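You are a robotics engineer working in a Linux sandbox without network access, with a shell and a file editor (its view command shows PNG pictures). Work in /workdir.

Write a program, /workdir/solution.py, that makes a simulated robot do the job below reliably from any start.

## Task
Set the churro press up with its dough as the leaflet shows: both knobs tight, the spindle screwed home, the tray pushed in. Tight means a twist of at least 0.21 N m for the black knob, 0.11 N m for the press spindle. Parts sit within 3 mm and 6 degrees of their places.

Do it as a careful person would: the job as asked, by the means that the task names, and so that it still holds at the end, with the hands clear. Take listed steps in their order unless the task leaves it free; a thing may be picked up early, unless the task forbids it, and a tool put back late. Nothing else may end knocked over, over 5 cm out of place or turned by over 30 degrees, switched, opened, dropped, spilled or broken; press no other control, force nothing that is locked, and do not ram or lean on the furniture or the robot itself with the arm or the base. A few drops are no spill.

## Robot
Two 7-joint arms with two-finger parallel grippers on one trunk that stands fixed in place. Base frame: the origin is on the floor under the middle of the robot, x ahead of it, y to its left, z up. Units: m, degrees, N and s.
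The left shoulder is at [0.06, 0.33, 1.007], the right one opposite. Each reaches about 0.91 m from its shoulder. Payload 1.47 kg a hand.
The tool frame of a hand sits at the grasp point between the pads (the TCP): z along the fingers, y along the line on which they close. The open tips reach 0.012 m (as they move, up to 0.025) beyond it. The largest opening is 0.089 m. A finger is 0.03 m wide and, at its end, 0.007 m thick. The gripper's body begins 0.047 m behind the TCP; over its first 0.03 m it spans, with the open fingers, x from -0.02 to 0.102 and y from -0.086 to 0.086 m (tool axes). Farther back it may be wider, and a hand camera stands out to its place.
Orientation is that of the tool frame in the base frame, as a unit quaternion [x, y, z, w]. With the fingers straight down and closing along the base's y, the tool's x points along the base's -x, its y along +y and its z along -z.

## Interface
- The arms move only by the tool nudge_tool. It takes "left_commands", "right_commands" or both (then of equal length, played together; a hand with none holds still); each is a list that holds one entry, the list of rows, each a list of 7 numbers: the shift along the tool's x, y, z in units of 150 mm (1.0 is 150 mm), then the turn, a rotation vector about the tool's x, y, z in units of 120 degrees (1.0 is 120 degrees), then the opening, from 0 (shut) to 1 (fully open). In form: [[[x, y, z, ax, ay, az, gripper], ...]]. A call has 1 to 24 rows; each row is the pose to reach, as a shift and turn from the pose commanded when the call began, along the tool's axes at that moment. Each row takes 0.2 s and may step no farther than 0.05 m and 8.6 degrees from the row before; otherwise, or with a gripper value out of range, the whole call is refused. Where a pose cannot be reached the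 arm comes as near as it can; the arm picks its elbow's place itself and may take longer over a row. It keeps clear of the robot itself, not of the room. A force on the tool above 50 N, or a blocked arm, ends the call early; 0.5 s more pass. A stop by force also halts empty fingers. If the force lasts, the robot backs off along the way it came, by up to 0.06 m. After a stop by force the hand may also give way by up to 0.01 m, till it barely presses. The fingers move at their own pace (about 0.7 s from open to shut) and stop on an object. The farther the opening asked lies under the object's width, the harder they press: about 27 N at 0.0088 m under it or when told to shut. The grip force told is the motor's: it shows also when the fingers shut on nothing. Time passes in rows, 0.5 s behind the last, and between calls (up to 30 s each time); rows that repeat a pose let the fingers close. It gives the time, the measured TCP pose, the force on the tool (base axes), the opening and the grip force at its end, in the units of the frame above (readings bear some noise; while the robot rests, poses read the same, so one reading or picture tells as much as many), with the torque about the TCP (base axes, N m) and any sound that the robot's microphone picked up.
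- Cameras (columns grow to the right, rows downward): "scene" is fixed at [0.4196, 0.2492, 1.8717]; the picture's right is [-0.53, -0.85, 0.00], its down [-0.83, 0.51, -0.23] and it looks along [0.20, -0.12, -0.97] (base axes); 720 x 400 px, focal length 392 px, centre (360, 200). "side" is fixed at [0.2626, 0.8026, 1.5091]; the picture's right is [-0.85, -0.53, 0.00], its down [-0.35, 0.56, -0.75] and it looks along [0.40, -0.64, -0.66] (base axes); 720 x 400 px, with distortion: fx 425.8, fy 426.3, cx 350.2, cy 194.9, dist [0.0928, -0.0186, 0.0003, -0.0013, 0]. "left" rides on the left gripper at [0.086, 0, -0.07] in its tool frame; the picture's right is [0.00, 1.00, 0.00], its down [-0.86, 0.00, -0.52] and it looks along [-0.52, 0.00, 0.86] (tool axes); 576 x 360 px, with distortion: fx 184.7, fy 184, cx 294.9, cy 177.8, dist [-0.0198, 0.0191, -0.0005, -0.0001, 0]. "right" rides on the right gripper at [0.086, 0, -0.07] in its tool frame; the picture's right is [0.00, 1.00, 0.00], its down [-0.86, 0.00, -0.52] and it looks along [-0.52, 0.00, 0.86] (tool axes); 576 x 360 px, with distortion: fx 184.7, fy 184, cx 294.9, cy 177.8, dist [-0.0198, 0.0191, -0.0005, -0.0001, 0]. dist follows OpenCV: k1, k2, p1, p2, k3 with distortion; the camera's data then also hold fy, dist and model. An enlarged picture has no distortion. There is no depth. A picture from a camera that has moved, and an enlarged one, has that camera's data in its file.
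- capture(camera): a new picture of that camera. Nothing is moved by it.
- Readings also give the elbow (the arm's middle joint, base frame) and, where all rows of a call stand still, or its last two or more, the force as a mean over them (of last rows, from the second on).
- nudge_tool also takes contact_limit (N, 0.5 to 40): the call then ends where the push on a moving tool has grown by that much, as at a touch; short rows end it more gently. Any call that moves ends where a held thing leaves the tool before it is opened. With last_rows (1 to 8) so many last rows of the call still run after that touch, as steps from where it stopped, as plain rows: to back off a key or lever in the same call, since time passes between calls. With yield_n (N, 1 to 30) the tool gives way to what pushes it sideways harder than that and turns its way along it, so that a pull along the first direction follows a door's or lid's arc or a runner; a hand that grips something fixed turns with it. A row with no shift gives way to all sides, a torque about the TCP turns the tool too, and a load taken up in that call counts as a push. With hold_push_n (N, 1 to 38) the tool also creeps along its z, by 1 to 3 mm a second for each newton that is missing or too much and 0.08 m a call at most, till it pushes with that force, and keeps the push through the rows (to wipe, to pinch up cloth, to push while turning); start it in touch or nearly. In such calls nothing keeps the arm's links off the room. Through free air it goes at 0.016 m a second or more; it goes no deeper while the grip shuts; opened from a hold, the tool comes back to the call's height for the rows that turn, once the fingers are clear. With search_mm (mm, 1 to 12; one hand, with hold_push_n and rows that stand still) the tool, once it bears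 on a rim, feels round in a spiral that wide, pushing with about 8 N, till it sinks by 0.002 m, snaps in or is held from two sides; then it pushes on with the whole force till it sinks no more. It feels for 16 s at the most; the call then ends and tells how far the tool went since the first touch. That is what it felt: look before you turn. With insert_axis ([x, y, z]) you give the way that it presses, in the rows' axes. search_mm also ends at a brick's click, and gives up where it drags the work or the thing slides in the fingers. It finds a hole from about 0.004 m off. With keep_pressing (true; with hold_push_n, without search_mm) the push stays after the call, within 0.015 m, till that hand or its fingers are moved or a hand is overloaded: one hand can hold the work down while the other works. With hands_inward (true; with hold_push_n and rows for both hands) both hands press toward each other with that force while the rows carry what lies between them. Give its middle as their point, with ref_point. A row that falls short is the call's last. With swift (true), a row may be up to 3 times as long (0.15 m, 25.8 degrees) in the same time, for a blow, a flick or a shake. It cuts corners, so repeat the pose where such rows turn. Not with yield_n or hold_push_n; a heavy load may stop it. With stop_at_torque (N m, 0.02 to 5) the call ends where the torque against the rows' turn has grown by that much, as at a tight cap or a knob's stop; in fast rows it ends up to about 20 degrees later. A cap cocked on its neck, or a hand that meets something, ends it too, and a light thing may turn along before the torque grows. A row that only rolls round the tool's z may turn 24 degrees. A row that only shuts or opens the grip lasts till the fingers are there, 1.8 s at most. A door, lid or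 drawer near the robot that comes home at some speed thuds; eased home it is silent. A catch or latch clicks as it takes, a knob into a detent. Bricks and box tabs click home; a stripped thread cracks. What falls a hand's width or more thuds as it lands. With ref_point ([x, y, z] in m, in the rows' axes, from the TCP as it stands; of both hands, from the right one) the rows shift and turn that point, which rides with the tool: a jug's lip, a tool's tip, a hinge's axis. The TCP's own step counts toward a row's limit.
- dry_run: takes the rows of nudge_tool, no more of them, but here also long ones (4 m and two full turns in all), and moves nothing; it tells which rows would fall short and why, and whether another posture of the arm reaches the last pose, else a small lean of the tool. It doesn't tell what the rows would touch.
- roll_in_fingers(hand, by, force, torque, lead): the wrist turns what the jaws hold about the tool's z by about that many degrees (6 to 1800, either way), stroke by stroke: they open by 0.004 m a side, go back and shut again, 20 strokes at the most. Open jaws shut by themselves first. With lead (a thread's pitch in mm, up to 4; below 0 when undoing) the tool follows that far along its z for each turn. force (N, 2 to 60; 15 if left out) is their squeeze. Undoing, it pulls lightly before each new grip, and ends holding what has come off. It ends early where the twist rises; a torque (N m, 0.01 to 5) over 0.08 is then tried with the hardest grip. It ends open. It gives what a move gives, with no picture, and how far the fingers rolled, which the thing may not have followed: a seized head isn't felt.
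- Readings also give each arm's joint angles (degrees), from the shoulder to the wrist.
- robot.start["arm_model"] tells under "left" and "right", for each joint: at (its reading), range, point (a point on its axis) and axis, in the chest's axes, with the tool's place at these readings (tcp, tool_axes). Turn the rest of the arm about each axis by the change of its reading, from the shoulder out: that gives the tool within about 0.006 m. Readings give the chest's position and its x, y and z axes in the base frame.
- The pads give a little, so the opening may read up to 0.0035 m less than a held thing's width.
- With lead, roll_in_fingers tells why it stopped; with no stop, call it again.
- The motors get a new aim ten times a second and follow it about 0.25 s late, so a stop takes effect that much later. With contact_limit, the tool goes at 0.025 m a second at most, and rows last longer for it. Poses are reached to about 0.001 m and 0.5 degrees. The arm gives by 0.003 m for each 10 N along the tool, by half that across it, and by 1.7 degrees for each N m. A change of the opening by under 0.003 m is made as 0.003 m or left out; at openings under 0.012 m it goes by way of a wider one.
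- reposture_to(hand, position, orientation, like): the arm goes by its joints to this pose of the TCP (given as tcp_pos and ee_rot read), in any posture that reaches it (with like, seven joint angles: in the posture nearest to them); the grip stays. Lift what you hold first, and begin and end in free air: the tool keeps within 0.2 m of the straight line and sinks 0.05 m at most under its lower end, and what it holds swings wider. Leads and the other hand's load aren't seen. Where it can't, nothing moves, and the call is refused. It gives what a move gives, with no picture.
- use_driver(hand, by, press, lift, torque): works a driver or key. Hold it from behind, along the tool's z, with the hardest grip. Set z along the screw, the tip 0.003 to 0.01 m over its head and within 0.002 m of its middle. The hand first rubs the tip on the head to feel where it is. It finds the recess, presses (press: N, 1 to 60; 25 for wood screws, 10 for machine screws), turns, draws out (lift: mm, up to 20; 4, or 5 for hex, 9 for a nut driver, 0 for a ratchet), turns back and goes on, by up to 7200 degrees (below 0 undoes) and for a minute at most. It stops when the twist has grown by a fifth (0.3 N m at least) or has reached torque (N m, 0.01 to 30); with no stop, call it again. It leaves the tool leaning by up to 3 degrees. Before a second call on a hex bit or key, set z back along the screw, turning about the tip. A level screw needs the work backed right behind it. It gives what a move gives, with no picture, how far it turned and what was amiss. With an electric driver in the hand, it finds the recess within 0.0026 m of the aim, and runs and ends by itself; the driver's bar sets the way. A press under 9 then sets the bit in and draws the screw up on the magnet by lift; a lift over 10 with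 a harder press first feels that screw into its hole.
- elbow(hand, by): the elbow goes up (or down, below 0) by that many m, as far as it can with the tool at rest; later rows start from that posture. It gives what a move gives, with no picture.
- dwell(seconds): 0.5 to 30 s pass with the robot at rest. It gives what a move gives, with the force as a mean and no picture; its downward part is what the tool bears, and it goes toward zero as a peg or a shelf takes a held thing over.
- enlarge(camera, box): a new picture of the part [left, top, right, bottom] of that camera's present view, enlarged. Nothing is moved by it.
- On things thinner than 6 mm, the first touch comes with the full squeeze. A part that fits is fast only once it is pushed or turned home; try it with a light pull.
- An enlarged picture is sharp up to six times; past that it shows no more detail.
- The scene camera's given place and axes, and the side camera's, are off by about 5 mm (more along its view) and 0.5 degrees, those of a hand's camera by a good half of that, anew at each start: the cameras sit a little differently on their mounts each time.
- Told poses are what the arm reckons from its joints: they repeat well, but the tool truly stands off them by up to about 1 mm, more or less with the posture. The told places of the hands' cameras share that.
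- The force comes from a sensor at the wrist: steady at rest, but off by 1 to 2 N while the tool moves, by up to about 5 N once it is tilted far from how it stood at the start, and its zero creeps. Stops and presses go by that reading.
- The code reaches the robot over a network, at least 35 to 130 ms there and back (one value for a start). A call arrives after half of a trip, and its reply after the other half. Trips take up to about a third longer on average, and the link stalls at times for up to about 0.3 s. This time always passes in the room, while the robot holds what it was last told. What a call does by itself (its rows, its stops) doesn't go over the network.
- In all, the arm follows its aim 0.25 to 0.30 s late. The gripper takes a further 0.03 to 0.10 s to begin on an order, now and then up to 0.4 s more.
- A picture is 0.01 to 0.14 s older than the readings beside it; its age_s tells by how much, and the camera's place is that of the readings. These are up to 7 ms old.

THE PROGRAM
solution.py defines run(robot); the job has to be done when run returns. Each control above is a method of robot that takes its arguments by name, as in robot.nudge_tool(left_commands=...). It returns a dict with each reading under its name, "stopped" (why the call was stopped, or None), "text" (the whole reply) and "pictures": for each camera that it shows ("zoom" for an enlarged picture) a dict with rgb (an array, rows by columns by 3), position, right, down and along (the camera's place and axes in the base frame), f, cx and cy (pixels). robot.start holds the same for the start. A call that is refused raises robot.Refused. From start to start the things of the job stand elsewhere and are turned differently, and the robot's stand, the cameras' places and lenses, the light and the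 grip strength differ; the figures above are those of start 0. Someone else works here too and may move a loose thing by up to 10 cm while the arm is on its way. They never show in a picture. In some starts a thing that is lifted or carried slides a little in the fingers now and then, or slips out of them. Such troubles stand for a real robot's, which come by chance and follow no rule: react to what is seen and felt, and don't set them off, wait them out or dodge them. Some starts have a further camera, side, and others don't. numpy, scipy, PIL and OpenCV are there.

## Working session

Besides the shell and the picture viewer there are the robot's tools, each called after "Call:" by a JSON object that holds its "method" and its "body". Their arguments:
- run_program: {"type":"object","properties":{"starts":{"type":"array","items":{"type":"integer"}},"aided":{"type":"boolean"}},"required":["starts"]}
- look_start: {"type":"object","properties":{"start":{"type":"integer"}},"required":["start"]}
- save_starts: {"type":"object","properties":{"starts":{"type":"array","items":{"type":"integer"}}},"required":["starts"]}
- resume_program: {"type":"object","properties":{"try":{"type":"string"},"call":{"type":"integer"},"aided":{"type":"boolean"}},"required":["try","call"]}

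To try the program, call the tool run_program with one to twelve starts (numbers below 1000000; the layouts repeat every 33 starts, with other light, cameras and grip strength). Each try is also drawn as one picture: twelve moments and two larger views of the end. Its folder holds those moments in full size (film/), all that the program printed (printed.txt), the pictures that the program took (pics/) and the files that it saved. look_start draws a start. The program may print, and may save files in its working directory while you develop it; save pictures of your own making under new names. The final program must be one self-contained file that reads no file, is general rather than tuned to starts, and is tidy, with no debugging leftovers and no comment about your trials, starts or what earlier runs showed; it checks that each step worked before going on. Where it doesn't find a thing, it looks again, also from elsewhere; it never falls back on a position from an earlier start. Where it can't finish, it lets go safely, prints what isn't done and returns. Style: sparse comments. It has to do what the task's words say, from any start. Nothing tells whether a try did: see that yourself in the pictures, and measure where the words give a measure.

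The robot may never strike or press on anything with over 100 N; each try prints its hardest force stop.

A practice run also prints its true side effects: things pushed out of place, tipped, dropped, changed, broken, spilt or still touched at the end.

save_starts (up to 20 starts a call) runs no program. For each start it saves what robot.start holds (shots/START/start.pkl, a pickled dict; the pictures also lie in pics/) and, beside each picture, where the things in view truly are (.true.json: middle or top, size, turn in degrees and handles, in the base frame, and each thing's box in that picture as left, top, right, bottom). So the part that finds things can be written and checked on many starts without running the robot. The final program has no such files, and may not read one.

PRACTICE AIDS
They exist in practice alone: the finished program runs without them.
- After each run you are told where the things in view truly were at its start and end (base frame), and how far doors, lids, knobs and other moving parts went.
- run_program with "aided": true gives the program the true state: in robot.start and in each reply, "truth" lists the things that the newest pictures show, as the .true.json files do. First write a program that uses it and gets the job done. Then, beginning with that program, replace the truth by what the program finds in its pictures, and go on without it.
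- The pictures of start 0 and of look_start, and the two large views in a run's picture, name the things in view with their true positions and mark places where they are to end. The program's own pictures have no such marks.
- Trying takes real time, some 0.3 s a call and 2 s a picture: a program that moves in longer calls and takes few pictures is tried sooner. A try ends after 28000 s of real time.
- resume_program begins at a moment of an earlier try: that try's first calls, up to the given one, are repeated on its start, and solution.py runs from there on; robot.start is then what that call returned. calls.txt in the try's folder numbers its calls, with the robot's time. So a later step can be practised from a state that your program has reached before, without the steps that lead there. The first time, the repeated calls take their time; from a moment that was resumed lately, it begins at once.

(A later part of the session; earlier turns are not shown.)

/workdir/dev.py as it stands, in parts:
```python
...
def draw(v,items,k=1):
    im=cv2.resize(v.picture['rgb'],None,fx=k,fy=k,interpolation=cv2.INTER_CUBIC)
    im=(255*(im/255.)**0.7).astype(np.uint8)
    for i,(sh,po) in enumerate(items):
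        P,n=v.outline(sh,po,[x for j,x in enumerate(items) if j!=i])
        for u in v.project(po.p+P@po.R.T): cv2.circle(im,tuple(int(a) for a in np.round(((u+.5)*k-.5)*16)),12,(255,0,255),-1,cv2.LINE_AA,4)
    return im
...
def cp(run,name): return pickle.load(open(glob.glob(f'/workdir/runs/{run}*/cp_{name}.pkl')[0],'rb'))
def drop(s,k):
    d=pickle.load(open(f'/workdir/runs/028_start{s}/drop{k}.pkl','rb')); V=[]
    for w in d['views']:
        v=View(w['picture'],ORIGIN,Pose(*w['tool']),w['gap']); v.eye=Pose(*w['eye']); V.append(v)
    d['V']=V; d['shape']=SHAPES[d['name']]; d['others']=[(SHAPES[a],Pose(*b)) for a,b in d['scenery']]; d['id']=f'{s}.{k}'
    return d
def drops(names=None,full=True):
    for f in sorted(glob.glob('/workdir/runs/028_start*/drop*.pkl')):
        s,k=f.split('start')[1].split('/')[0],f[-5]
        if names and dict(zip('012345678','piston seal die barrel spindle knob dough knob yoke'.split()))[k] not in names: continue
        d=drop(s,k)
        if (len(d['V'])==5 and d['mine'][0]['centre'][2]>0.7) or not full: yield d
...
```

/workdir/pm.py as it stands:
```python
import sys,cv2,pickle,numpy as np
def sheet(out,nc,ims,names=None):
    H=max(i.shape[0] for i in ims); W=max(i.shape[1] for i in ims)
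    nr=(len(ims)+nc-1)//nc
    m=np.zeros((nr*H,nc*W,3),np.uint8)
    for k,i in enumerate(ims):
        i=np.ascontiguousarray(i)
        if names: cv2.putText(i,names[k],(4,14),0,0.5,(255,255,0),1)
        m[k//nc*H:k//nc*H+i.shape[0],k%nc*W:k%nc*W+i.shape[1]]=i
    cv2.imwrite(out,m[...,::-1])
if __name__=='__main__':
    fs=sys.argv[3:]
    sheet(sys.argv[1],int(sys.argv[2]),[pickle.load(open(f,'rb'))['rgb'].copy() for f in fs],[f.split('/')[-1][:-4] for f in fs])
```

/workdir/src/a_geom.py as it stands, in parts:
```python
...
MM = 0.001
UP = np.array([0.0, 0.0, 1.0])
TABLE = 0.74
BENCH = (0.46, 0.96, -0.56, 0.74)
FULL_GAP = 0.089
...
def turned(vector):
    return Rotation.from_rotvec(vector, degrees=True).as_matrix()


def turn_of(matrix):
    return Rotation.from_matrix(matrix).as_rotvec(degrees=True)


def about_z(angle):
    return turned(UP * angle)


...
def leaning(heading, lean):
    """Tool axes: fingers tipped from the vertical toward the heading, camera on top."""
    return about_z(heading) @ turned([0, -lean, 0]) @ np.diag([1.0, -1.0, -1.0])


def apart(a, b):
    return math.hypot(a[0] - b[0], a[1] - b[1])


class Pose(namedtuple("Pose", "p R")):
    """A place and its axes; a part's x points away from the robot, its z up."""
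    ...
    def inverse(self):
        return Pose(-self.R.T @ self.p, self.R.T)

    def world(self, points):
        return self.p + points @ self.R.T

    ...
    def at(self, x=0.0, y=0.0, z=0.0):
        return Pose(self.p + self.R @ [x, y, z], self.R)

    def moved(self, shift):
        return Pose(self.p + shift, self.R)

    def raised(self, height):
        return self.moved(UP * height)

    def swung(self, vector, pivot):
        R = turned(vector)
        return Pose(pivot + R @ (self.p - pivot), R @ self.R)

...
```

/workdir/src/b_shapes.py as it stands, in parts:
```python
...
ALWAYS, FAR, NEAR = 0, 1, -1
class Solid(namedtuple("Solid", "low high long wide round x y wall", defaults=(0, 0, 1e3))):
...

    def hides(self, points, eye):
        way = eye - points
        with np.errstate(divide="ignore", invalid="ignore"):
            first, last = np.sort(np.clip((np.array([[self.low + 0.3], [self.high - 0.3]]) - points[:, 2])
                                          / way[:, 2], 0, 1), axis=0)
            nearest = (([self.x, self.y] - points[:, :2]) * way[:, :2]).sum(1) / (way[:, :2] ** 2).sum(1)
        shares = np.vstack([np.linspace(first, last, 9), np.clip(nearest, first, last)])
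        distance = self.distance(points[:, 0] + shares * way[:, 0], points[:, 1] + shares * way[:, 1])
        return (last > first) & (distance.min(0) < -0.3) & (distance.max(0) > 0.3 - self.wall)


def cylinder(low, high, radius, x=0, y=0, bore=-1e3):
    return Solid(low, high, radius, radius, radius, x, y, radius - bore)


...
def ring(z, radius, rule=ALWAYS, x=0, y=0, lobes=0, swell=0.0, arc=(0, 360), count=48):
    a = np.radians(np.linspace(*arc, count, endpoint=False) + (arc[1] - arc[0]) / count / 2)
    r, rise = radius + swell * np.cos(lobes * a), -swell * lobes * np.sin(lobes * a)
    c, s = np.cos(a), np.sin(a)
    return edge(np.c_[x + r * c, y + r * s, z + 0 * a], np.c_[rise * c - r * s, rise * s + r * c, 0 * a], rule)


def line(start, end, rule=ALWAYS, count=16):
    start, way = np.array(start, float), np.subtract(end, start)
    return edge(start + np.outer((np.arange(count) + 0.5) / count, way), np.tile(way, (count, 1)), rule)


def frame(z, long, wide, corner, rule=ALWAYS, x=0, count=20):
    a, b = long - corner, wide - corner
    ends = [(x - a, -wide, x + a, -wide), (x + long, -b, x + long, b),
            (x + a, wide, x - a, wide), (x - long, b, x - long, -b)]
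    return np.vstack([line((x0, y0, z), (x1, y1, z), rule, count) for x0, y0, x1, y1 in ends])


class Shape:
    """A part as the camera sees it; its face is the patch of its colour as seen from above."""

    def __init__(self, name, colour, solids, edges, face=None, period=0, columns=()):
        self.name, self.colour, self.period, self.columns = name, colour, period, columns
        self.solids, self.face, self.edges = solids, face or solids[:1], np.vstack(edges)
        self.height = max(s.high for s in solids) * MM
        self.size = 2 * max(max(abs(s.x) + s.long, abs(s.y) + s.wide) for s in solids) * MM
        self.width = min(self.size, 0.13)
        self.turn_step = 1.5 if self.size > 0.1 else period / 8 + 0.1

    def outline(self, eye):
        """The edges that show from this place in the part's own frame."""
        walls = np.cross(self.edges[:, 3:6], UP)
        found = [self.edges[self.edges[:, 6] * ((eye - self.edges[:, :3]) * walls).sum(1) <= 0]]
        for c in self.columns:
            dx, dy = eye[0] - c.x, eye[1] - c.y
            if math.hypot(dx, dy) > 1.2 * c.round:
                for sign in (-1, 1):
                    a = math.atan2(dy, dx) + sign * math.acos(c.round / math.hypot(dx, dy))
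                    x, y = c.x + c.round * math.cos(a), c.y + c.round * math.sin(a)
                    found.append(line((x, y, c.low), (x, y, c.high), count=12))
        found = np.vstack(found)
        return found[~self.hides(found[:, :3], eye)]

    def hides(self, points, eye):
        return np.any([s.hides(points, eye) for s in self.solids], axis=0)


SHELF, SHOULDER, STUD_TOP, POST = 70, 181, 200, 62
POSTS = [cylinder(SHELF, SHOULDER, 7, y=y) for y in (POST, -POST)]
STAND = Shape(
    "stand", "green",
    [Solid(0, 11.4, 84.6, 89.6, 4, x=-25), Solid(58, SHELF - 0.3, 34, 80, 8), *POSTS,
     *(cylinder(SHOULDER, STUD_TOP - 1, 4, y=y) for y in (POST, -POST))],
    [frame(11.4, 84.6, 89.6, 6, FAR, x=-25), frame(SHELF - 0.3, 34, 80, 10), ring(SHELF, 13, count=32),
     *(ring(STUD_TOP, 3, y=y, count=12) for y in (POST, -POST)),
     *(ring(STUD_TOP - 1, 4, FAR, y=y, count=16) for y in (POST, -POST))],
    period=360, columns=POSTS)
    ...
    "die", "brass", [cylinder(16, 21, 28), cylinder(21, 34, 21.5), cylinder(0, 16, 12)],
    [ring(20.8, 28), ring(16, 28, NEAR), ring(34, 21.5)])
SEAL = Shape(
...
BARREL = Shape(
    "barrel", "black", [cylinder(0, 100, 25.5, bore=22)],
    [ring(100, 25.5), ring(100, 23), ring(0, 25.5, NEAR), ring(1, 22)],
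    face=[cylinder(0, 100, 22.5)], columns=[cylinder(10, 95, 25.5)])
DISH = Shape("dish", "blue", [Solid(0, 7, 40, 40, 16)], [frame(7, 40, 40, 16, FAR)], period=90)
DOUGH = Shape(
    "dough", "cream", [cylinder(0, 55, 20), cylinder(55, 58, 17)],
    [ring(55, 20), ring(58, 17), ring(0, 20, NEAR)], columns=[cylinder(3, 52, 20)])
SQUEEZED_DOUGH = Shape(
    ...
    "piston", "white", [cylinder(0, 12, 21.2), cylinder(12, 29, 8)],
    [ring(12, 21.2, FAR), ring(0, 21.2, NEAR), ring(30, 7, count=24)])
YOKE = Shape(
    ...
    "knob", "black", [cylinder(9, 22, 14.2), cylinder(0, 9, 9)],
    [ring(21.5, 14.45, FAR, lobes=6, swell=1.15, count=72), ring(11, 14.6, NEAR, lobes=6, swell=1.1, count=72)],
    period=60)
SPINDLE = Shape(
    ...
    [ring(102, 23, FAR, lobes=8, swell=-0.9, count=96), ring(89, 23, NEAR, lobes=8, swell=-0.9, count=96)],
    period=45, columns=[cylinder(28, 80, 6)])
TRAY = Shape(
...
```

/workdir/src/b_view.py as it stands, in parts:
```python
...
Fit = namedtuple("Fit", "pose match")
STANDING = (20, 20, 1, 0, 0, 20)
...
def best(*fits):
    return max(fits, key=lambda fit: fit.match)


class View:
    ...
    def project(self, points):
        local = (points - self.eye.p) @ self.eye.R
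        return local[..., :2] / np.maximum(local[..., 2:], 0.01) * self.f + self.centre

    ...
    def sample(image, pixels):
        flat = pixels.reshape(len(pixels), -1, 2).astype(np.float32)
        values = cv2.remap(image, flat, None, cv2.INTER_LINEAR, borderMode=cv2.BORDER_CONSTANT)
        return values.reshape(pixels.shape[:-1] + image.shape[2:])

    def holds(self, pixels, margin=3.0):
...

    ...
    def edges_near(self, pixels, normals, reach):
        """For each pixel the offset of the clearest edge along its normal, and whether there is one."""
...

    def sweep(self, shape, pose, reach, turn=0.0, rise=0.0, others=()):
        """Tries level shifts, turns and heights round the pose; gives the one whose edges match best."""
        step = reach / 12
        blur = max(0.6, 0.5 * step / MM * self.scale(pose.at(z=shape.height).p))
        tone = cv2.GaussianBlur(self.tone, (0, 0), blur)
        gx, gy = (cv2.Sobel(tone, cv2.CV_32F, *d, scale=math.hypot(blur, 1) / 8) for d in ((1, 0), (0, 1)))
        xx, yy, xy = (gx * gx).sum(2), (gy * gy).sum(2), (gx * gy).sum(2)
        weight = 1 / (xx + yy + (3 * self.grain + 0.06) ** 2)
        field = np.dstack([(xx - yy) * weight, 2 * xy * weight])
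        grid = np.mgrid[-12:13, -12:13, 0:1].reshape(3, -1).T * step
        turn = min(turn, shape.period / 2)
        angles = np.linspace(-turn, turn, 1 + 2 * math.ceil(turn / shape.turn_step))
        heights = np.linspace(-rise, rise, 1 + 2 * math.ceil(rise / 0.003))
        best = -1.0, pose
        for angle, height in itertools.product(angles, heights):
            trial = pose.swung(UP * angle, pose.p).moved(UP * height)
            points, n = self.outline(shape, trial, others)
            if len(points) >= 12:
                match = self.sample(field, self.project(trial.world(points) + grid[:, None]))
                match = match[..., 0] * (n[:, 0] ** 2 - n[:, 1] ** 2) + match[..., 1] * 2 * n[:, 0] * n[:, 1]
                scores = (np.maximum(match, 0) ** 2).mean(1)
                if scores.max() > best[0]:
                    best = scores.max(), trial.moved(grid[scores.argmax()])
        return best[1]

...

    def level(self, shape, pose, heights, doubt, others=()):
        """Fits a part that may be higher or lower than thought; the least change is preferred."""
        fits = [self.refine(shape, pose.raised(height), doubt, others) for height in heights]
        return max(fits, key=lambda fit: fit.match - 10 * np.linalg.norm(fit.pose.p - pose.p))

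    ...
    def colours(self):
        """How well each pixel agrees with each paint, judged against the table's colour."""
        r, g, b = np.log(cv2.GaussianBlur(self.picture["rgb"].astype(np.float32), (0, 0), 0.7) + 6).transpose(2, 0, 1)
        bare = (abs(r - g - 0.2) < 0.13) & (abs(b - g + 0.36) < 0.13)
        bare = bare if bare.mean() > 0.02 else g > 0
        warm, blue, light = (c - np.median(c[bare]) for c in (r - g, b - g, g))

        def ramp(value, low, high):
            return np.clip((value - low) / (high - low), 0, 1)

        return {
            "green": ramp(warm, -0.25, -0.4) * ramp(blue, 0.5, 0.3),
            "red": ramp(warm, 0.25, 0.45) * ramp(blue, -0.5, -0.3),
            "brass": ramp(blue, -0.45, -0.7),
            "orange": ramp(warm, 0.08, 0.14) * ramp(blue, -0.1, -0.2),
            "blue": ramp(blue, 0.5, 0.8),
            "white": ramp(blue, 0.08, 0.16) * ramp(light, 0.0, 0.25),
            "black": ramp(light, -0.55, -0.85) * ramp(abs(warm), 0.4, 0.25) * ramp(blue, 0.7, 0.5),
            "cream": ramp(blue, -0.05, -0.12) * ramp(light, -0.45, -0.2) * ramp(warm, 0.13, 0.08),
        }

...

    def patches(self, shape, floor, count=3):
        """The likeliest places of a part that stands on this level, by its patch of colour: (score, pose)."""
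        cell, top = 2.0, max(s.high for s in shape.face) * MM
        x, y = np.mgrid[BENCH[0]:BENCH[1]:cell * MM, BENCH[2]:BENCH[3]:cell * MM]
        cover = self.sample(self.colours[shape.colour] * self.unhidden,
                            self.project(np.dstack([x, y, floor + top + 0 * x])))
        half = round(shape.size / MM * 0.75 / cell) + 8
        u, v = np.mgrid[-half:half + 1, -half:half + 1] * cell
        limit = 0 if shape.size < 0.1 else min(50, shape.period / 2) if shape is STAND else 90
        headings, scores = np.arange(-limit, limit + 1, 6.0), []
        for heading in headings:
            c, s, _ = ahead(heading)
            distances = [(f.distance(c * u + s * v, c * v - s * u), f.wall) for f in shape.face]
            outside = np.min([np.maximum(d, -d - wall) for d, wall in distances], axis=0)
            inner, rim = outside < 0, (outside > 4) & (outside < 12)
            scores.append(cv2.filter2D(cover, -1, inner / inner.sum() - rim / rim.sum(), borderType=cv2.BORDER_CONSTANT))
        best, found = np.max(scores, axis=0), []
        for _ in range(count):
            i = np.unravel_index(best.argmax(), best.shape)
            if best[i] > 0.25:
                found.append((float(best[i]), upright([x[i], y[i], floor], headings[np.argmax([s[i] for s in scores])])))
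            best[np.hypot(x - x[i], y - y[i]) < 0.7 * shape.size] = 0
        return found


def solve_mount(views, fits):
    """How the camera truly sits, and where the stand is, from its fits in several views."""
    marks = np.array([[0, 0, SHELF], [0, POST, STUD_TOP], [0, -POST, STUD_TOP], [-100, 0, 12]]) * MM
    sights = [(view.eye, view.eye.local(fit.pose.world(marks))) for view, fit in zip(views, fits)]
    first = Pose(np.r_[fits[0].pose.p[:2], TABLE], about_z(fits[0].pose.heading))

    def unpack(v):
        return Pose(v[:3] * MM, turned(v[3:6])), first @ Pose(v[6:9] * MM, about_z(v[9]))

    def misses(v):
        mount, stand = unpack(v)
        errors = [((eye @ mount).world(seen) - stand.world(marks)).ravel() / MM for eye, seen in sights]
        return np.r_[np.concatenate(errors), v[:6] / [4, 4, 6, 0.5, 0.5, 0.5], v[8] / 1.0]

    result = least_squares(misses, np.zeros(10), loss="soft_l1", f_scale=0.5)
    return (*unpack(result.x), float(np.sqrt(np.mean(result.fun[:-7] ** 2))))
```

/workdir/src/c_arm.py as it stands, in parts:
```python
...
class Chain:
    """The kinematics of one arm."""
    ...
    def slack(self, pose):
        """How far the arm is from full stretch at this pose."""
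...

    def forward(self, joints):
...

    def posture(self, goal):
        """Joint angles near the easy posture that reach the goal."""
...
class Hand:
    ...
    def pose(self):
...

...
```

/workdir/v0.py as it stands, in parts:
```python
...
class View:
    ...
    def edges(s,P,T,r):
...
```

View /tmp/m.png

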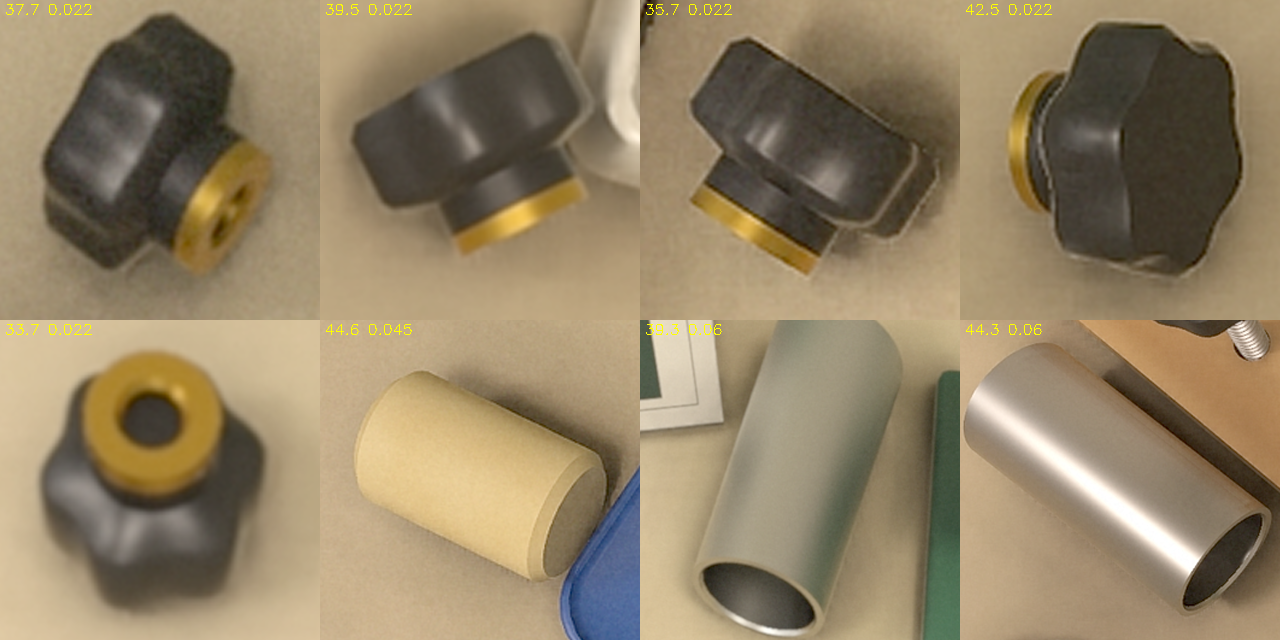

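```bash
cd /workdir && cp -r src src_028 && python3 - <<'E'
def sub(f,a,b):
    s=open(f).read(); assert s.count(a)==1,(f,a,s.count(a)); open(f,'w').write(s.replace(a,b))
def between(f,a,b,new):
    s=open(f).read(); i=s.index(a); j=s.index(b,i); open(f,'w').write(s[:i]+new+s[j:])
S='src/b_shapes.py'; V='src/b_view.py'
between(S,'class Shape:','    def hides(self, points, eye):\n        return np.any','''class Shape:
    """A part as the camera sees it. Its face is the patch of its colour as seen from above, its period
    the turn after which it looks the same, and its rests are the tilts at which it can lie."""

    def __init__(self, name, colour, solids, edges, face=None, period=0, columns=(), rests=(0,)):
        self.name, self.colour, self.period, self.columns, self.rests = name, colour, period, columns, rests
        self.solids, self.face, self.edges = solids, face or solids[:1], np.vstack(edges)
        self.height = max(s.high for s in solids) * MM
        self.size = 2 * max(max(abs(s.x) + s.long, abs(s.y) + s.wide) for s in solids) * MM
        self.width = min(self.size, 0.13)
        self.turn_step = 1.5 if self.size > 0.1 else period / 8 + 0.1
        self.waist = UP * (solids[0].low + solids[0].high) / 2 * MM

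    def outline(self, eye):
        """The edges that show from this place in the part's own frame."""
        sight = eye - self.edges[:, :3]
        facing = (sight * np.cross(self.edges[:, 3:6], UP)).sum(1)
        found = [self.edges[self.edges[:, 6] * facing * sight[:, 2] <= 0]]
        from_aside = len(self.rests) > 1 and math.hypot(*eye[:2]) > abs(eye[2])
        for c in self.solids if from_aside else self.columns:
            dx, dy = eye[0] - c.x, eye[1] - c.y
            if math.hypot(dx, dy) > 1.2 * c.round:
                for sign in (-1, 1):
                    a = math.atan2(dy, dx) + sign * math.acos(c.round / math.hypot(dx, dy))
                    x, y = c.x + c.round * math.cos(a), c.y + c.round * math.sin(a)
                    found.append(line((x, y, c.low), (x, y, c.high), count=round((c.high - c.low) / 2) if from_aside else 12))
        found = np.vstack(found)
        return found[~self.hides(found[:, :3], eye)]

    def depth(self, R):
        """How far the part reaches below its origin with these axes."""
        return max(s.long * math.hypot(*R[2, :2]) - z * R[2, 2] for s in self.solids for z in (s.low, s.high)) * MM

    def lying(self, place, R):
        """The pose with these axes that has its waist over a place, and its lowest point on that level."""
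        return Pose(place - R @ self.waist * [1, 1, 0] + UP * self.depth(R), R)

''')
sub(S,"[ring(20.8, 28), ring(16, 28, NEAR), ring(34, 21.5)])","[ring(20.8, 28), ring(16, 28, NEAR), ring(34, 21.5), ring(0, 12, count=24)], rests=(0, 45, 117, 180))")
sub(S,'''ring(0, 25.5, NEAR), ring(1, 22)],
    face=[cylinder(0, 100, 22.5)], columns=[cylinder(10, 95, 25.5)])''','''ring(0, 25.5), ring(1, 22)],
    face=[cylinder(0, 100, 22.5)], columns=[cylinder(10, 95, 25.5)], rests=(0, 90))''')
sub(S,'''[cylinder(0, 55, 20), cylinder(55, 58, 17)],
    [ring(55, 20), ring(58, 17), ring(0, 20, NEAR)], columns=[cylinder(3, 52, 20)])''','''[cylinder(3, 55, 20), cylinder(0, 58, 17)],
    [ring(55, 20), ring(58, 17), ring(3, 20), ring(0, 17)], columns=[cylinder(3, 52, 20)], rests=(0, 90))''')
sub(S,"ring(30, 7, count=24)])","ring(30, 7, count=24)], rests=(0, 90, 130, 180))")
sub(S,'''NEAR, lobes=6, swell=1.1, count=72)],
    period=60)''','''NEAR, lobes=6, swell=1.1, count=72),
     ring(0, 9, count=32), ring(2.5, 9, count=32), ring(0, 4.2, count=16)],
    period=60, rests=(0, 60, 90, 180))''')
sub(S,"period=45, columns=[cylinder(28, 80, 6)])","period=45, columns=[cylinder(28, 80, 6)], rests=(0, 78, 90, 180))")
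between(V,'    def sweep(self','    def level(self','''    def edge_field(self, blur):
        """The direction and clearness of the picture's edges, as doubled angles."""
        tone = cv2.GaussianBlur(self.tone, (0, 0), blur)
        gx, gy = (cv2.Sobel(tone, cv2.CV_32F, *d, scale=math.hypot(blur, 1) / 8) for d in ((1, 0), (0, 1)))
        xx, yy, xy = (gx * gx).sum(2), (gy * gy).sum(2), (gx * gy).sum(2)
        return np.dstack([xx - yy, 2 * xy]) / (xx + yy + (3 * self.grain + 0.06) ** 2)[..., None]

    def agreement(self, field, shape, pose, shifts, others):
        """How well the part's outline lies on edges after each of these shifts."""
        points, n = self.outline(shape, pose, others)
        if len(points) < 12:
            return np.zeros(len(shifts))
        match = self.sample(field, self.project(pose.world(points) + shifts[:, None]))
        match = match[..., 0] * (n[:, 0] ** 2 - n[:, 1] ** 2) + match[..., 1] * 2 * n[:, 0] * n[:, 1]
        return (np.maximum(match, 0) ** 2).mean(1)

    def misfit(self, shape, poses, reach, others):
        """A row for each point of the outline at the first pose: whether it has an edge,
        how far off that is, and how far the point goes with each of the other poses."""
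        points, normals = self.outline(shape, poses[0], others)
        if len(points) < 12:
            return np.zeros((0, len(poses) + 1))
        pixels, *nudged = (self.project(pose.world(points)) for pose in poses)
        scale = self.scale(poses[0].world(points))
        offsets, clear = self.edges_near(pixels, normals, max(1.5, reach * scale))
        ways = [((other - pixels) * normals).sum(1) for other in nudged]
        return np.c_[clear, np.column_stack([offsets, *ways]) / max(0.6, 0.25 * scale)]

    def sweep(self, shape, pose, reach, turn=0.0, rise=0.0, others=()):
        """Tries level shifts, turns and heights round the pose; gives the one whose edges match best."""
        turn = min(turn, shape.period / 2)
        angles = np.linspace(-turn, turn, 1 + 2 * math.ceil(turn / shape.turn_step))
        heights = np.linspace(-rise, rise, 1 + 2 * math.ceil(rise / 0.003))
        trials = [pose.swung(UP * angle, pose.p).raised(height) for angle in angles for height in heights]
        return sweep([self], shape, trials, reach, others)

    def refine(self, shape, pose, doubt=STANDING, others=()):
        return refine([self], shape, pose, doubt, others)

    def fit(self, shape, pose, reach=0.008, turn=0.0, rise=0.0, doubt=STANDING, others=()):
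        return self.refine(shape, self.sweep(shape, pose, reach, turn, rise, others), doubt, others)

''')
sub(V,'def solve_mount(','''def sweep(views, shape, trials, reach, others=()):
    """Of these poses, each shifted level within the reach, the one whose edges match best."""
    step, top, found = reach / 12, trials[0].at(z=shape.height).p, []
    grid = np.mgrid[-12:13, -12:13, 0:1].reshape(3, -1).T * step
    fields = [view.edge_field(max(0.6, 0.5 * step / MM * view.scale(top))) for view in views]
    for trial in trials:
        scores = sum(view.agreement(field, shape, trial, grid, others) for view, field in zip(views, fields))
        found.append(Fit(trial.moved(grid[scores.argmax()]) if scores.any() else trial, scores.max()))
    return best(*found).pose


def refine(views, shape, pose, doubt, others=(), reaches=(2, 1.4, 1, 0.7, 0.5)):
    """Fits the pose to the edges near it. A doubt is in mm along and degrees about the part's axes."""
    doubt = np.array(doubt, float) * [1, 1, 1, 1, 1, shape.period > 0]
    free, values, match = np.flatnonzero(doubt), np.zeros(6), 0.0
    top = Pose(UP * shape.height, np.eye(3))

    def posed(v):
        return pose @ top @ Pose(v[:3] * MM, turned(v[3:])) @ top.inverse()

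    for reach in reaches:
        poses = [posed(values)] + [posed(values + 0.01 * np.eye(6)[i]) for i in free]
        rows = np.vstack([view.misfit(shape, poses, reach, others) for view in views])
        if not len(rows):
            return Fit(pose, 0.0)
        clear, offsets, J = rows[:, 0], rows[:, 1], rows[:, 2:] / 0.01
        change, prior = np.zeros(len(free)), 10 / doubt[free] ** 2
        for softness in max(1.0, 2 * reach) ** np.linspace(1, 0, 8):
            weight = clear / (1 + ((J @ change - offsets) / softness) ** 2) ** 2
            change = np.linalg.solve(J.T * weight @ J + np.diag(prior), J.T * weight @ offsets - prior * values[free])
        values[free] += change
        match = np.sum(clear * (abs(J @ change - offsets) < 1.5)) / max(len(rows), 30 * len(views))
    return Fit(posed(values), float(match))


def any_way_up(views, shape, place, levels, others=()):
    """Fits a part that may lie any way up round a place, on one of these levels over the table."""
    fits, reach = [], max(0.016, 0.3 * max(shape.size, shape.height))
    for tilt in shape.rests:
        headings = np.arange(0, 360, 12) if tilt % 180 else np.arange(0, shape.period + 0.05, 2 * shape.turn_step)
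        trials = [shape.lying(np.r_[place[:2], TABLE + level], about_z(heading) @ turned([tilt, 0, 0]))
                  for level in levels for heading in headings]
        doubt = (10, 10, 10, 20, 20, 20) if len(views) > 1 else (5, 5, 5, 3, 3, 10)
        fit = refine(views, shape, sweep(views, shape, trials, reach, others), doubt, others, (4, 3, 2, 1.4, 1, 0.7, 0.5))
        aloft = fit.pose.p[2] - shape.depth(fit.pose.R) - TABLE
        fits.append(Fit(fit.pose, fit.match - 2 * abs(aloft) - 0.5 * (aloft < -0.004 and len(views) > 1)))
    return best(*fits)


def solve_mount(''')
E
cat > t10.py <<'E'
from dev import *
import time
ims=[];names=[]
idx=eval(sys.argv[1]) if len(sys.argv)>1 else (2,3)
for d in drops():
    t=d['mine'][0]; c=np.array(t['centre']); sh=d['shape']; V=[d['V'][i] for i in idx]; t0=time.time()
    f=any_way_up(V,sh,c+[.005,-.004,0],(0,.005,.013,.03),d['others'])
    m=f.pose.at(z=sh.height/2).p; e=(m-c)/MM
    bad=np.linalg.norm(e)>2.5 or min(abs(f.pose.tilt-t['tilt']),abs(f.pose.tilt-180+t['tilt']) if sh in(BARREL,DOUGH) else 99)>6 or f.match<.6
    if bad or t['tilt']>10: print(d['id'],sh.name,t['tilt'],'->%.0f'%f.pose.tilt,'m %.2f'%f.match,e.round(1),'BAD'*int(bad))
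    if bad: ims+=[cv2.resize(draw(v,[(sh,f.pose)]),(360,225),interpolation=cv2.INTER_AREA) for v in V[:2]]; names+=[d['id']]*2
print(time.time()-t0)
if ims: sheet('/tmp/m.png',4,ims[:16],names[:16])
E
time python3 t10.py
```

```text
33.3 barrel 90 ->91 m 0.55 [-1.3 -0.4 -0.5] BAD
33.5 knob 153 ->60 m 0.52 [ 6.3 -1.  -6.7] BAD
33.6 dough 90 ->90 m 0.79 [ 1.1  0.6 -1.4] 
33.7 knob 180 ->179 m 0.57 [ 1.8  2.  -0.7] BAD
33.8 yoke 13 ->13 m 0.81 [ 1.3  1.  -1.1] 
35.0 piston 0 ->1 m 0.57 [3.1 0.8 0.2] BAD
35.2 die 0 ->2 m 0.54 [3.3 0.5 0.4] BAD
35.3 barrel 0 ->1 m 0.65 [ 1.3 -1.5 -1.6] BAD
35.4 spindle 0 ->1 m 0.52 [ 0.8 -0.   0.3] BAD
35.5 knob 180 ->180 m 0.75 [-1.7 -0.8  1.3] 
35.6 dough 180 ->0 m 0.89 [-1.8  0.   0.4] 
35.7 knob 90 ->86 m 0.62 [-1.1 -0.4  0.9] 
37.0 piston 180 ->176 m 0.72 [ 0.1  1.1 -0.4] 
37.3 barrel 90 ->90 m 0.82 [ 0.9 -0.1  0.5] 
37.4 spindle 0 ->0 m 0.51 [ 0.8 -0.6  0.2] BAD
37.5 knob 180 ->180 m 0.61 [-0.8 -0.7  0.7] 
37.6 dough 98 ->82 m 0.73 [-0.6 -0.3  0.8] 
37.7 knob 90 ->91 m 0.57 [-0.8 -0.7 -0.9] BAD
39.0 piston 130 ->132 m 0.71 [ 1.7 -0.2 -0.4] 
39.3 barrel 90 ->89 m 0.77 [1.2 0.4 0.3] 
39.4 spindle 5 ->3 m 0.49 [-3.   1.7 -0.1] BAD
39.5 knob 90 ->89 m 0.59 [ 0.3 -0.1 -0. ] BAD
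39.7 knob 180 ->179 m 0.65 [ 0.6 -0.5  1.2] 
39.8 yoke 180 ->2 m 0.52 [ 0.2  0.3 17.3] BAD
42.0 piston 0 ->3 m 0.55 [-1.  -0.5  1.3] BAD
42.3 barrel 90 ->90 m 0.76 [-0.7  0.5 -0.5] 
42.4 spindle 0 ->1 m 0.57 [-0.8  0.1 -0.3] BAD
42.5 knob 60 ->4 m 0.65 [-1.4 -3.6 -1.8] BAD
42.6 dough 180 ->0 m 0.82 [0.8 1.3 0.7] 
42.7 knob 180 ->178 m 0.65 [1.  0.5 2.1] 
44.3 barrel 90 ->92 m 0.38 [ 8.9 -6.9 -2.1] BAD
44.5 knob 180 ->179 m 0.57 [-1.1 -0.7  1.3] BAD
44.6 dough 90 ->91 m 0.71 [ 0.4 -1.6  1.9] BAD
44.7 knob 90 ->95 m 0.51 [ 0.9 -0.6  0.8] BAD
49.4 spindle 78 ->178 m 0.49 [-13.5  15.   39.3] BAD
49.5 knob 90 ->1 m 0.48 [ 1.8 -0.4 -3.5] BAD
49.7 knob 172 ->16 m 0.66 [ 0.3 -2.4 -7.1] BAD
52.3 barrel 90 ->89 m 0.76 [ 0.5  0.8 -1.3] 
52.4 spindle 5 ->2 m 0.50 [-3.3 -4.3  0.9] BAD
52.5 knob 0 ->14 m 0.57 [ 1.1 -0.9  1.3] BAD
4.003163814544678
real	2m46.327s
user	2m48.273s
sys	0m1.823s
```

```bash
cd /workdir && cat > t10.py <<'E'
from dev import *
import time,multiprocessing as mp
def one(key):
    d=drop(*key); t=d['mine'][0]; c=np.array(t['centre']); sh=d['shape']; V=[d['V'][i] for i in (2,3,4)]
    f=any_way_up(V,sh,c+[.005,-.004,0],(0,.005,.013,.03),d['others'])
    m=f.pose.at(z=sh.height/2).p; e=(m-c)/MM
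    bad=np.linalg.norm(e)>3.6 or min(abs(f.pose.tilt-t['tilt']),abs(f.pose.tilt-180+t['tilt']) if sh in(BARREL,DOUGH) else 99)>6
    ims=[]
    for v in V:
        u=v.project(c[None])[0]; R=max(sh.height,sh.size)*.7/MM*v.scale(c[None]); k=110/R
        im=cv2.warpAffine((255*(v.picture['rgb']/255.)**0.7).astype(np.uint8),np.array([[k,0,110-u[0]*k],[0,k,110-u[1]*k]]),(220,220),flags=cv2.INTER_CUBIC)
        P,n=v.outline(sh,f.pose,d['others'])
        for q in (v.project(f.pose.world(P))-u)*k+110: cv2.circle(im,tuple(int(a) for a in np.round(q*16)),12,(255,0,255),-1,cv2.LINE_AA,4)
        ims.append(im)
    return f"{d['id']} {sh.name} {t['tilt']}>{f.pose.tilt:.0f} m{f.match:.2f} e{np.linalg.norm(e):.1f}",bad,ims
if __name__=='__main__':
    keys=[tuple(d['id'].split('.')) for d in drops(sys.argv[1:] or None) if d['mine'][0]['tilt']>10 or d['name'] not in ('yoke',) and d['id'][:2] in('35','42','52')]
    cv2.setNumThreads(1)
    R=mp.Pool(2).map(one,keys,1)
    print(' | '.join(t+' BAD'*int(b) for t,b,_ in R))
    ims=[i for t,b,I in R if b for i in I]; names=[t for t,b,I in R if b for i in I]
    if ims: sheet('/tmp/m.png',6,ims[:24],names[:24])
E
sed -i 's|np.column_stack(\[offsets, \*ways\]) / max(0.6, 0.25 \* scale)\]|np.column_stack([offsets, *ways]) / max(0.6, noise * scale)]|; s|def misfit(self, shape, poses, reach, others):|def misfit(self, shape, poses, reach, noise, others):|; s|view.misfit(shape, poses, reach, others) for view in views|view.misfit(shape, poses, reach, 0.25 if len(views) == 1 else 0.4, others) for view in views|; s|others, (4, 3, 2, 1.4, 1, 0.7, 0.5))|others, (4, 3, 2, 1.4, 1, 0.8))|' src/b_view.py; time OMP_NUM_THREADS=1 python3 t10.py
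```

```text
33.3 barrel 90>89 m0.77 e1.6 | 33.5 knob 153>10 m0.65 e9.0 BAD | 33.6 dough 90>90 m0.78 e2.0 | 33.7 knob 180>179 m0.74 e2.3 | 33.8 yoke 13>13 m0.93 e2.1 | 35.0 piston 0>4 m0.59 e2.8 | 35.2 die 0>0 m0.65 e2.6 | 35.3 barrel 0>1 m0.73 e2.9 | 35.4 spindle 0>2 m0.56 e1.0 | 35.5 knob 180>179 m0.83 e2.3 | 35.6 dough 180>0 m0.90 e1.8 | 35.7 knob 90>88 m0.72 e1.6 | 37.0 piston 180>176 m0.83 e0.8 | 37.3 barrel 90>90 m0.89 e1.1 | 37.5 knob 180>178 m0.83 e1.4 | 37.6 dough 98>81 m0.87 e0.8 | 37.7 knob 90>92 m0.72 e1.2 | 39.0 piston 130>131 m0.71 e1.7 | 39.3 barrel 90>90 m0.83 e1.4 | 39.5 knob 90>93 m0.66 e0.9 | 39.7 knob 180>178 m0.78 e1.7 | 39.8 yoke 180>1 m0.66 e17.5 BAD | 42.0 piston 0>2 m0.72 e1.7 | 42.2 die 0>0 m0.86 e0.6 | 42.3 barrel 90>90 m0.85 e1.2 | 42.4 spindle 0>5 m0.75 e4.6 BAD | 42.5 knob 60>56 m0.78 e1.9 | 42.6 dough 180>0 m0.92 e1.7 | 42.7 knob 180>179 m0.83 e1.6 | 44.3 barrel 90>89 m0.40 e11.7 BAD | 44.5 knob 180>179 m0.72 e2.1 | 44.6 dough 90>90 m0.79 e2.1 | 44.7 knob 90>91 m0.68 e1.3 | 49.4 spindle 78>80 m0.74 e61.9 BAD | 49.5 knob 90>91 m0.67 e2.0 | 49.7 knob 172>14 m0.69 e7.6 BAD | 52.0 piston 0>2 m0.69 e1.4 | 52.3 barrel 90>88 m0.74 e0.4 | 52.4 spindle 5>3 m0.61 e4.8 BAD | 52.5 knob 0>1 m0.81 e0.7
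real	1m14.404s
user	2m24.102s
sys	0m0.892s
```

View /tmp/m.png

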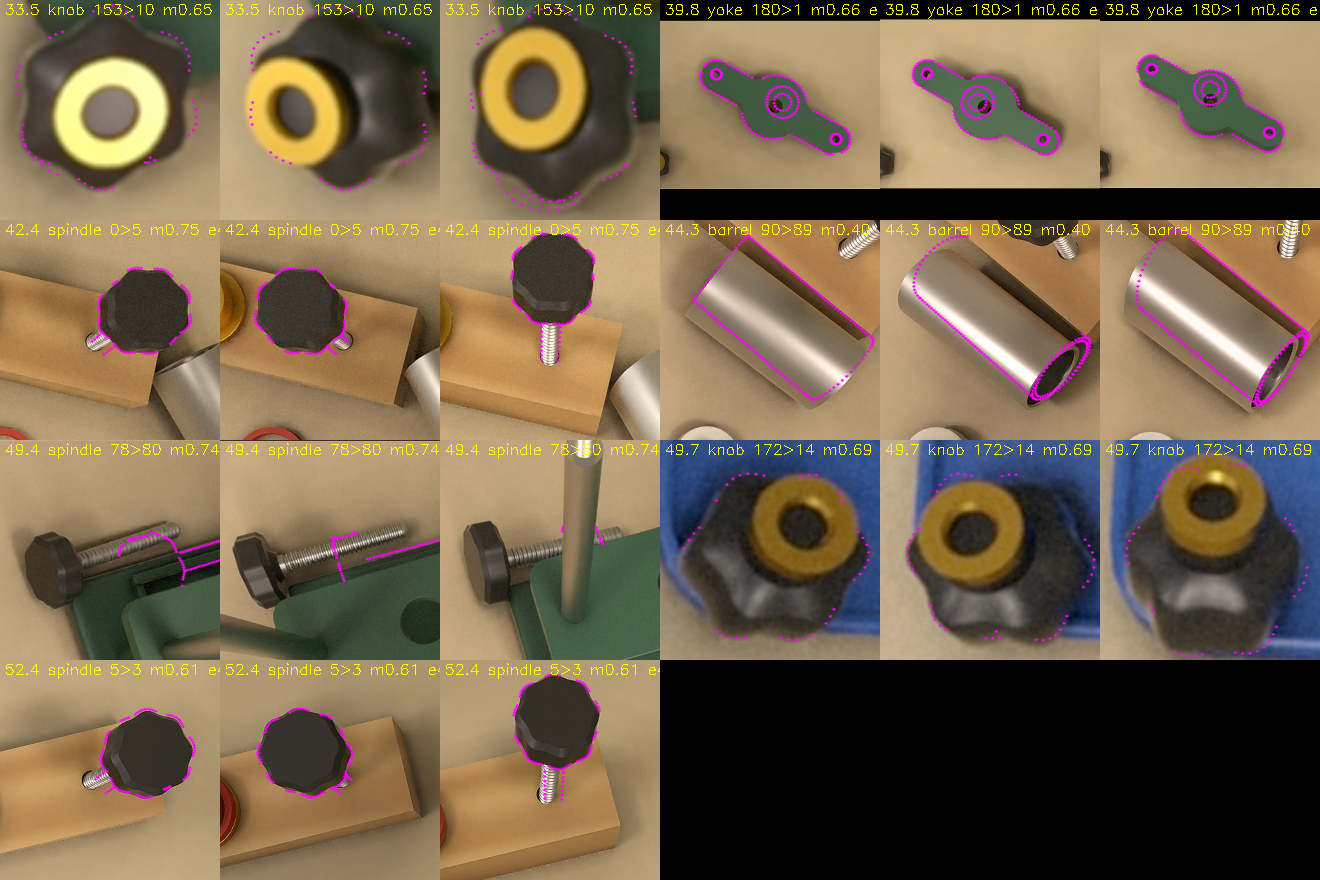

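```bash
cd /workdir && python3 - <<'E'
def between(f,a,b,new):
    s=open(f).read(); i=s.index(a); j=s.index(b,i); open(f,'w').write(s[:i]+new+s[j:])
between('src/b_view.py','def any_way_up','def solve_mount','''def any_way_up(views, shape, place, levels, others=()):
    """Fits a part that may lie any way up round a place, on one of these levels over the table."""
    found, length = [], max(shape.size, shape.height)
    two_ended = 180 in shape.rests
    for tilt in shape.rests + (155,) * two_ended:
        headings = (np.arange(0, 360 if two_ended else 180, min(15, 0.5 / length)) if tilt % 180
                    else np.arange(0, shape.period + 0.05, 2 * shape.turn_step))
        trials = [shape.lying(np.r_[place[:2], TABLE + level], about_z(heading) @ turned([tilt, 0, 0]))
                  for level in levels for heading in headings]
        doubt = (10, 10, 10, 20, 20, 20) if len(views) > 1 else (5, 5, 5, 3, 3, 10)
        pose = sweep(views, shape, trials, max(0.016, 0.3 * length), others)
        fit = refine(views, shape, pose, doubt, others, (4, 3, 2, 1.4, 1, 0.8))
        aloft = fit.pose.p[2] - shape.depth(fit.pose.R) - TABLE
        points = sum(len(view.outline(shape, fit.pose, others)[0]) for view in views)
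        found.append(((fit.match - 0.35 - 2 * max(aloft, -10 * aloft - 0.03)) * math.sqrt(points), fit))
    return max(found, key=lambda item: item[0])[1]


''')
s=open('t10.py').read().replace("f=any_way_up(V,sh,c+[.005,-.004,0]","c2=c+([0,.04,0] if d['id']=='49.4' else 0); f=any_way_up(V,sh,c2+[.005,-.004,0]"); open('t10.py','w').write(s)
E
time OMP_NUM_THREADS=1 python3 t10.py
```

```text
33.3 barrel 90>89 m0.77 e1.6 | 33.5 knob 153>154 m0.71 e1.5 | 33.6 dough 90>90 m0.79 e1.9 | 33.7 knob 180>179 m0.74 e2.3 | 33.8 yoke 13>13 m0.94 e2.1 | 35.0 piston 0>4 m0.59 e2.8 | 35.2 die 0>0 m0.67 e2.6 | 35.3 barrel 0>1 m0.74 e2.9 | 35.4 spindle 0>2 m0.57 e1.0 | 35.5 knob 180>179 m0.83 e2.3 | 35.6 dough 180>0 m0.91 e1.8 | 35.7 knob 90>92 m0.73 e2.0 | 37.0 piston 180>176 m0.83 e0.8 | 37.3 barrel 90>90 m0.88 e1.1 | 37.5 knob 180>178 m0.83 e1.4 | 37.6 dough 98>98 m0.87 e0.9 | 37.7 knob 90>92 m0.69 e1.2 | 39.0 piston 130>131 m0.72 e1.7 | 39.3 barrel 90>90 m0.84 e1.3 | 39.5 knob 90>93 m0.66 e0.9 | 39.7 knob 180>178 m0.79 e1.7 | 39.8 yoke 180>1 m0.70 e17.5 BAD | 42.0 piston 0>2 m0.72 e1.7 | 42.2 die 0>0 m0.89 e0.6 | 42.3 barrel 90>89 m0.83 e1.1 | 42.4 spindle 0>5 m0.76 e4.6 BAD | 42.5 knob 60>56 m0.79 e1.9 | 42.6 dough 180>0 m0.92 e1.7 | 42.7 knob 180>179 m0.83 e1.6 | 44.3 barrel 90>90 m0.89 e0.5 | 44.5 knob 180>179 m0.72 e2.1 | 44.6 dough 90>90 m0.79 e2.1 | 44.7 knob 90>90 m0.69 e1.2 | 49.4 spindle 78>83 m0.56 e5.3 BAD | 49.5 knob 90>92 m0.67 e1.9 | 49.7 knob 172>174 m0.64 e2.4 | 52.0 piston 0>2 m0.69 e1.4 | 52.3 barrel 90>88 m0.74 e0.4 | 52.4 spindle 5>3 m0.61 e4.8 BAD | 52.5 knob 0>1 m0.81 e0.7
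real	1m33.588s
user	2m57.478s
sys	0m0.543s
```

```bash
cd /workdir && python3 - <<'E'
def sub(f,a,b):
    s=open(f).read(); assert s.count(a)==1,(f,a,s.count(a)); open(f,'w').write(s.replace(a,b))
V='src/b_view.py'
sub(V,'''            "cream":''','''            "steel": ramp(blue, 0.04, 0.1) * ramp(blue, 0.7, 0.5) * ramp(abs(warm), 0.35, 0.25),
            "cream":''')
sub(V,'''    def patches(self, shape, floor, count=3):
        """The likeliest places of a part that stands on this level, by its patch of colour: (score, pose)."""
        cell, top = 2.0, max(s.high for s in shape.face) * MM
''','''    def patches(self, shape, floor, count, fallen=False):
        """The likeliest places of a part on this level, by its patch of colour: (score, pose)."""
        face, colour = shape.face, shape.colour
        if fallen and len(shape.rests) > 1:
            face, colour = [cylinder(0, shape.solids[0].long, 0.8 * shape.solids[0].long)], "steel" if shape is BARREL else colour
        cell, top = 2.0, max(s.high for s in face) * MM
''')
sub(V,'self.colours[shape.colour] * self.unhidden','self.colours[colour] * self.unhidden')
sub(V,'f.wall) for f in shape.face]','f.wall) for f in face]')
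sub(V,'''        half = round(shape.size / MM * 0.75 / cell) + 8''','''        half = round(shape.size / MM * 0.75 / cell) + 8''')
sub('src/a_geom.py','BENCH = (0.46, 0.96, -0.56, 0.74)','BENCH = (0.44, 0.96, -0.56, 0.74)')
E
cat > t11.py <<'E'
from dev import *
import multiprocessing as mp
def one(key):
    d=drop(*key); sh=d['shape']; v=d['V'][0]; c=np.array(d['mine'][0]['centre']) if d['mine'] else None
    if c is not None and c[2]<.7: return ''
    out=[]
    for sc,p in v.patches(sh,TABLE,6,True):
        if any(o is sh and apart(q.p,p.p)<.025 for o,q in d['others']): continue
        f=any_way_up([v],sh,p.p,(0.003,),d['others'])
        out.append((sc+f.match,sc,f.match,f.pose))
    out.sort(key=lambda o:-o[0])
    tag=lambda P:'' if c is None else '*' if apart(P.at(z=sh.height/2).p,c)<.02 else '-'
    inv=c is None or v.holds(v.project(c[None]))[0]
    if c is not None and out and tag(out[0][3])=='*' and (len(out)<2 or out[0][0]-out[1][0]>.25 or tag(out[1][3])=='*') and out[0][0]>1.2: return ''
    return f"{d['id']} {sh.name} {'' if inv else 'OUT '}"+' '.join(f'{tag(P)}{a:.2f}/{b:.2f}'+(f'/t{P.tilt:.0f}' if c is None else '') for _,a,b,P in out[:3])+'\n'
if __name__=='__main__':
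    keys=[tuple(d['id'].split('.')) for d in drops(sys.argv[1:] or None,False)]
    cv2.setNumThreads(1); print(len(keys)); print(''.join(mp.Pool(2).map(one,keys,1)))
E
time OMP_NUM_THREADS=1 python3 t11.py
```

```text
81
33.3 barrel -1.00/0.42 -0.68/0.48 *0.69/0.42
33.5 knob -0.57/0.64 *0.38/0.72 -0.59/0.47
33.6 dough *0.51/0.60 *0.46/0.60 -0.45/0.38
35.3 barrel *0.58/0.80 -0.98/0.31 -0.49/0.80
37.3 barrel *0.69/0.84 -0.66/0.76 *0.72/0.62
37.5 knob *0.67/0.80 -0.75/0.51 -0.61/0.46
39.3 barrel -0.57/0.93 -0.68/0.74 *0.66/0.70
39.5 knob *0.84/0.58 -0.61/0.59 -0.40/0.66
39.7 knob *0.55/0.87 -0.67/0.54 -0.58/0.56
42.3 barrel *0.63/0.76 -0.64/0.66 -0.97/0.29
42.4 spindle *0.48/0.91 -0.52/0.75 -0.26/0.74
44.3 barrel -0.96/0.29 *0.68/0.48 -0.50/0.63
45.1 seal 0.99/1.00/t1
45.2 die 0.76/0.94/t0
45.3 barrel 0.77/0.68/t90 0.94/0.41/t91 0.65/0.38/t90
45.4 spindle 0.48/0.92/t1 0.39/0.92/t1 0.25/0.59/t90
45.5 knob 0.84/0.69/t60 0.57/0.72/t0 0.78/0.40/t89
45.6 dough 0.69/0.78/t90 0.65/0.78/t90
45.7 knob 0.74/0.82/t180 0.78/0.61/t155 0.64/0.59/t60
45.8 yoke 0.75/0.99/t1 0.58/0.25/t1
47.0 piston 0.93/0.88/t131
47.1 seal 0.98/0.98/t1
47.2 die 0.73/0.88/t0
47.4 spindle 0.47/0.91/t0 0.39/0.74/t90 0.29/0.64/t90
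47.5 knob 0.52/0.68/t60 0.54/0.56/t60 0.26/0.75/t60
47.6 dough 0.42/0.73/t91 0.38/0.73/t91 0.27/0.71/t91
47.7 knob 0.96/0.77/t0 0.61/0.63/t89 0.59/0.60/t90
47.8 yoke 0.67/0.84/t1
49.4 spindle *0.57/0.60 *0.33/0.61 -0.36/0.57
49.5 knob OUT -0.56/0.63 -0.55/0.61 -0.51/0.44
49.8 yoke 0.94/0.72/t1 0.50/0.49/t1 0.44/0.20/t1
52.1 seal *0.51/0.00
52.5 knob OUT -0.68/0.61 -0.49/0.74 *0.43/0.68

real	1m4.585s
user	2m5.019s
sys	0m0.791s
```

```bash
cd /workdir && python3 - <<'E'
from dev import *
import time
st=cp('027_start7','0')['start']
for side in ('left','right'):
    c=Chain(st,side); print(side,np.degrees(c.low).round(),np.degrees(c.high).round(),c.span,c.wrist)
c=Chain(st,'right'); t=time.time()
for P in ([.56,-.25,.765],[.70,-.15,.765]):
  print(P,' '.join(f'{h:4d}' for h in range(-180,180,20)))
  for L in (-30,0,30,60):
    row=[]
    for h in range(-180,180,20):
        g=Pose(np.array(P),leaning(h,L)); q=c.posture(g); p,pts,_=c.forward(np.radians(q)); e=np.linalg.norm(p.p-g.p)/MM+np.linalg.norm(turn_of(p.R@g.R.T))
        row.append('   .' if c.slack(g)<0 else '   x' if e>3 else f'{(pts[3][2]-TABLE)*100:3.0f}'+('^' if c.slack(g.raised(.28))>0 else ' '))
    print(f'{L:20d}',' '.join(row))
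print((time.time()-t)/144)
E
```

```text
left [-167. -108. -167.    5. -167.  -87. -167.] [167. 110. 167. 173. 167. 170. 167.] 0.6488563619914012 [ 0.07  0.04 -0.25]
right [-167. -108. -167.    5. -167.  -87. -167.] [167. 110. 167. 173. 167. 170. 167.] 0.6487399287019056 [ 0.06 -0.05 -0.25]
[0.56, -0.25, 0.765] -180 -160 -140 -120 -100  -80  -60  -40  -20    0   20   40   60   80  100  120  140  160
                 -30  50^  51^  52^  52^  51^  49^  48^  46^  44^  43^  43^  44^  46^  48^  50^  51^  52^  52^
                   0  49^  50^  50^  51^  51^  51^  51^  51^  51^  51^  51^  51^  51^  51^  51^  50^  50^  50^
                  30  41^  42^  43^  44^  46^  47^  46^  47^  50^  51^  51^  49^  47^  46^  46^  45^  43^  42^
                  60    .    .    .  32^  36^  37^  31^  30^  43^  43^  43^  43^  30^  31^  35^  35^  31^    .
[0.7, -0.15, 0.765] -180 -160 -140 -120 -100  -80  -60  -40  -20    0   20   40   60   80  100  120  140  160
                 -30  42^  45^  45^  44^  43^  39^  33     .    .    .    .    .    .    .  36   41^  43^  45^
                   0    x  40   40   40   40   40   40   40   40   40   40   40   40   40   40   40   40   39 
                  30    .    .    .    .    .  36   39^  42^  43^  45^  45^  44^  42^  40^  37^  33     .    .
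                  60    .    .    .    .    .    .  32^  29^  30^  39^  40^  37^  28^  30^  30^    .    .    .
0.008226815197202895
```

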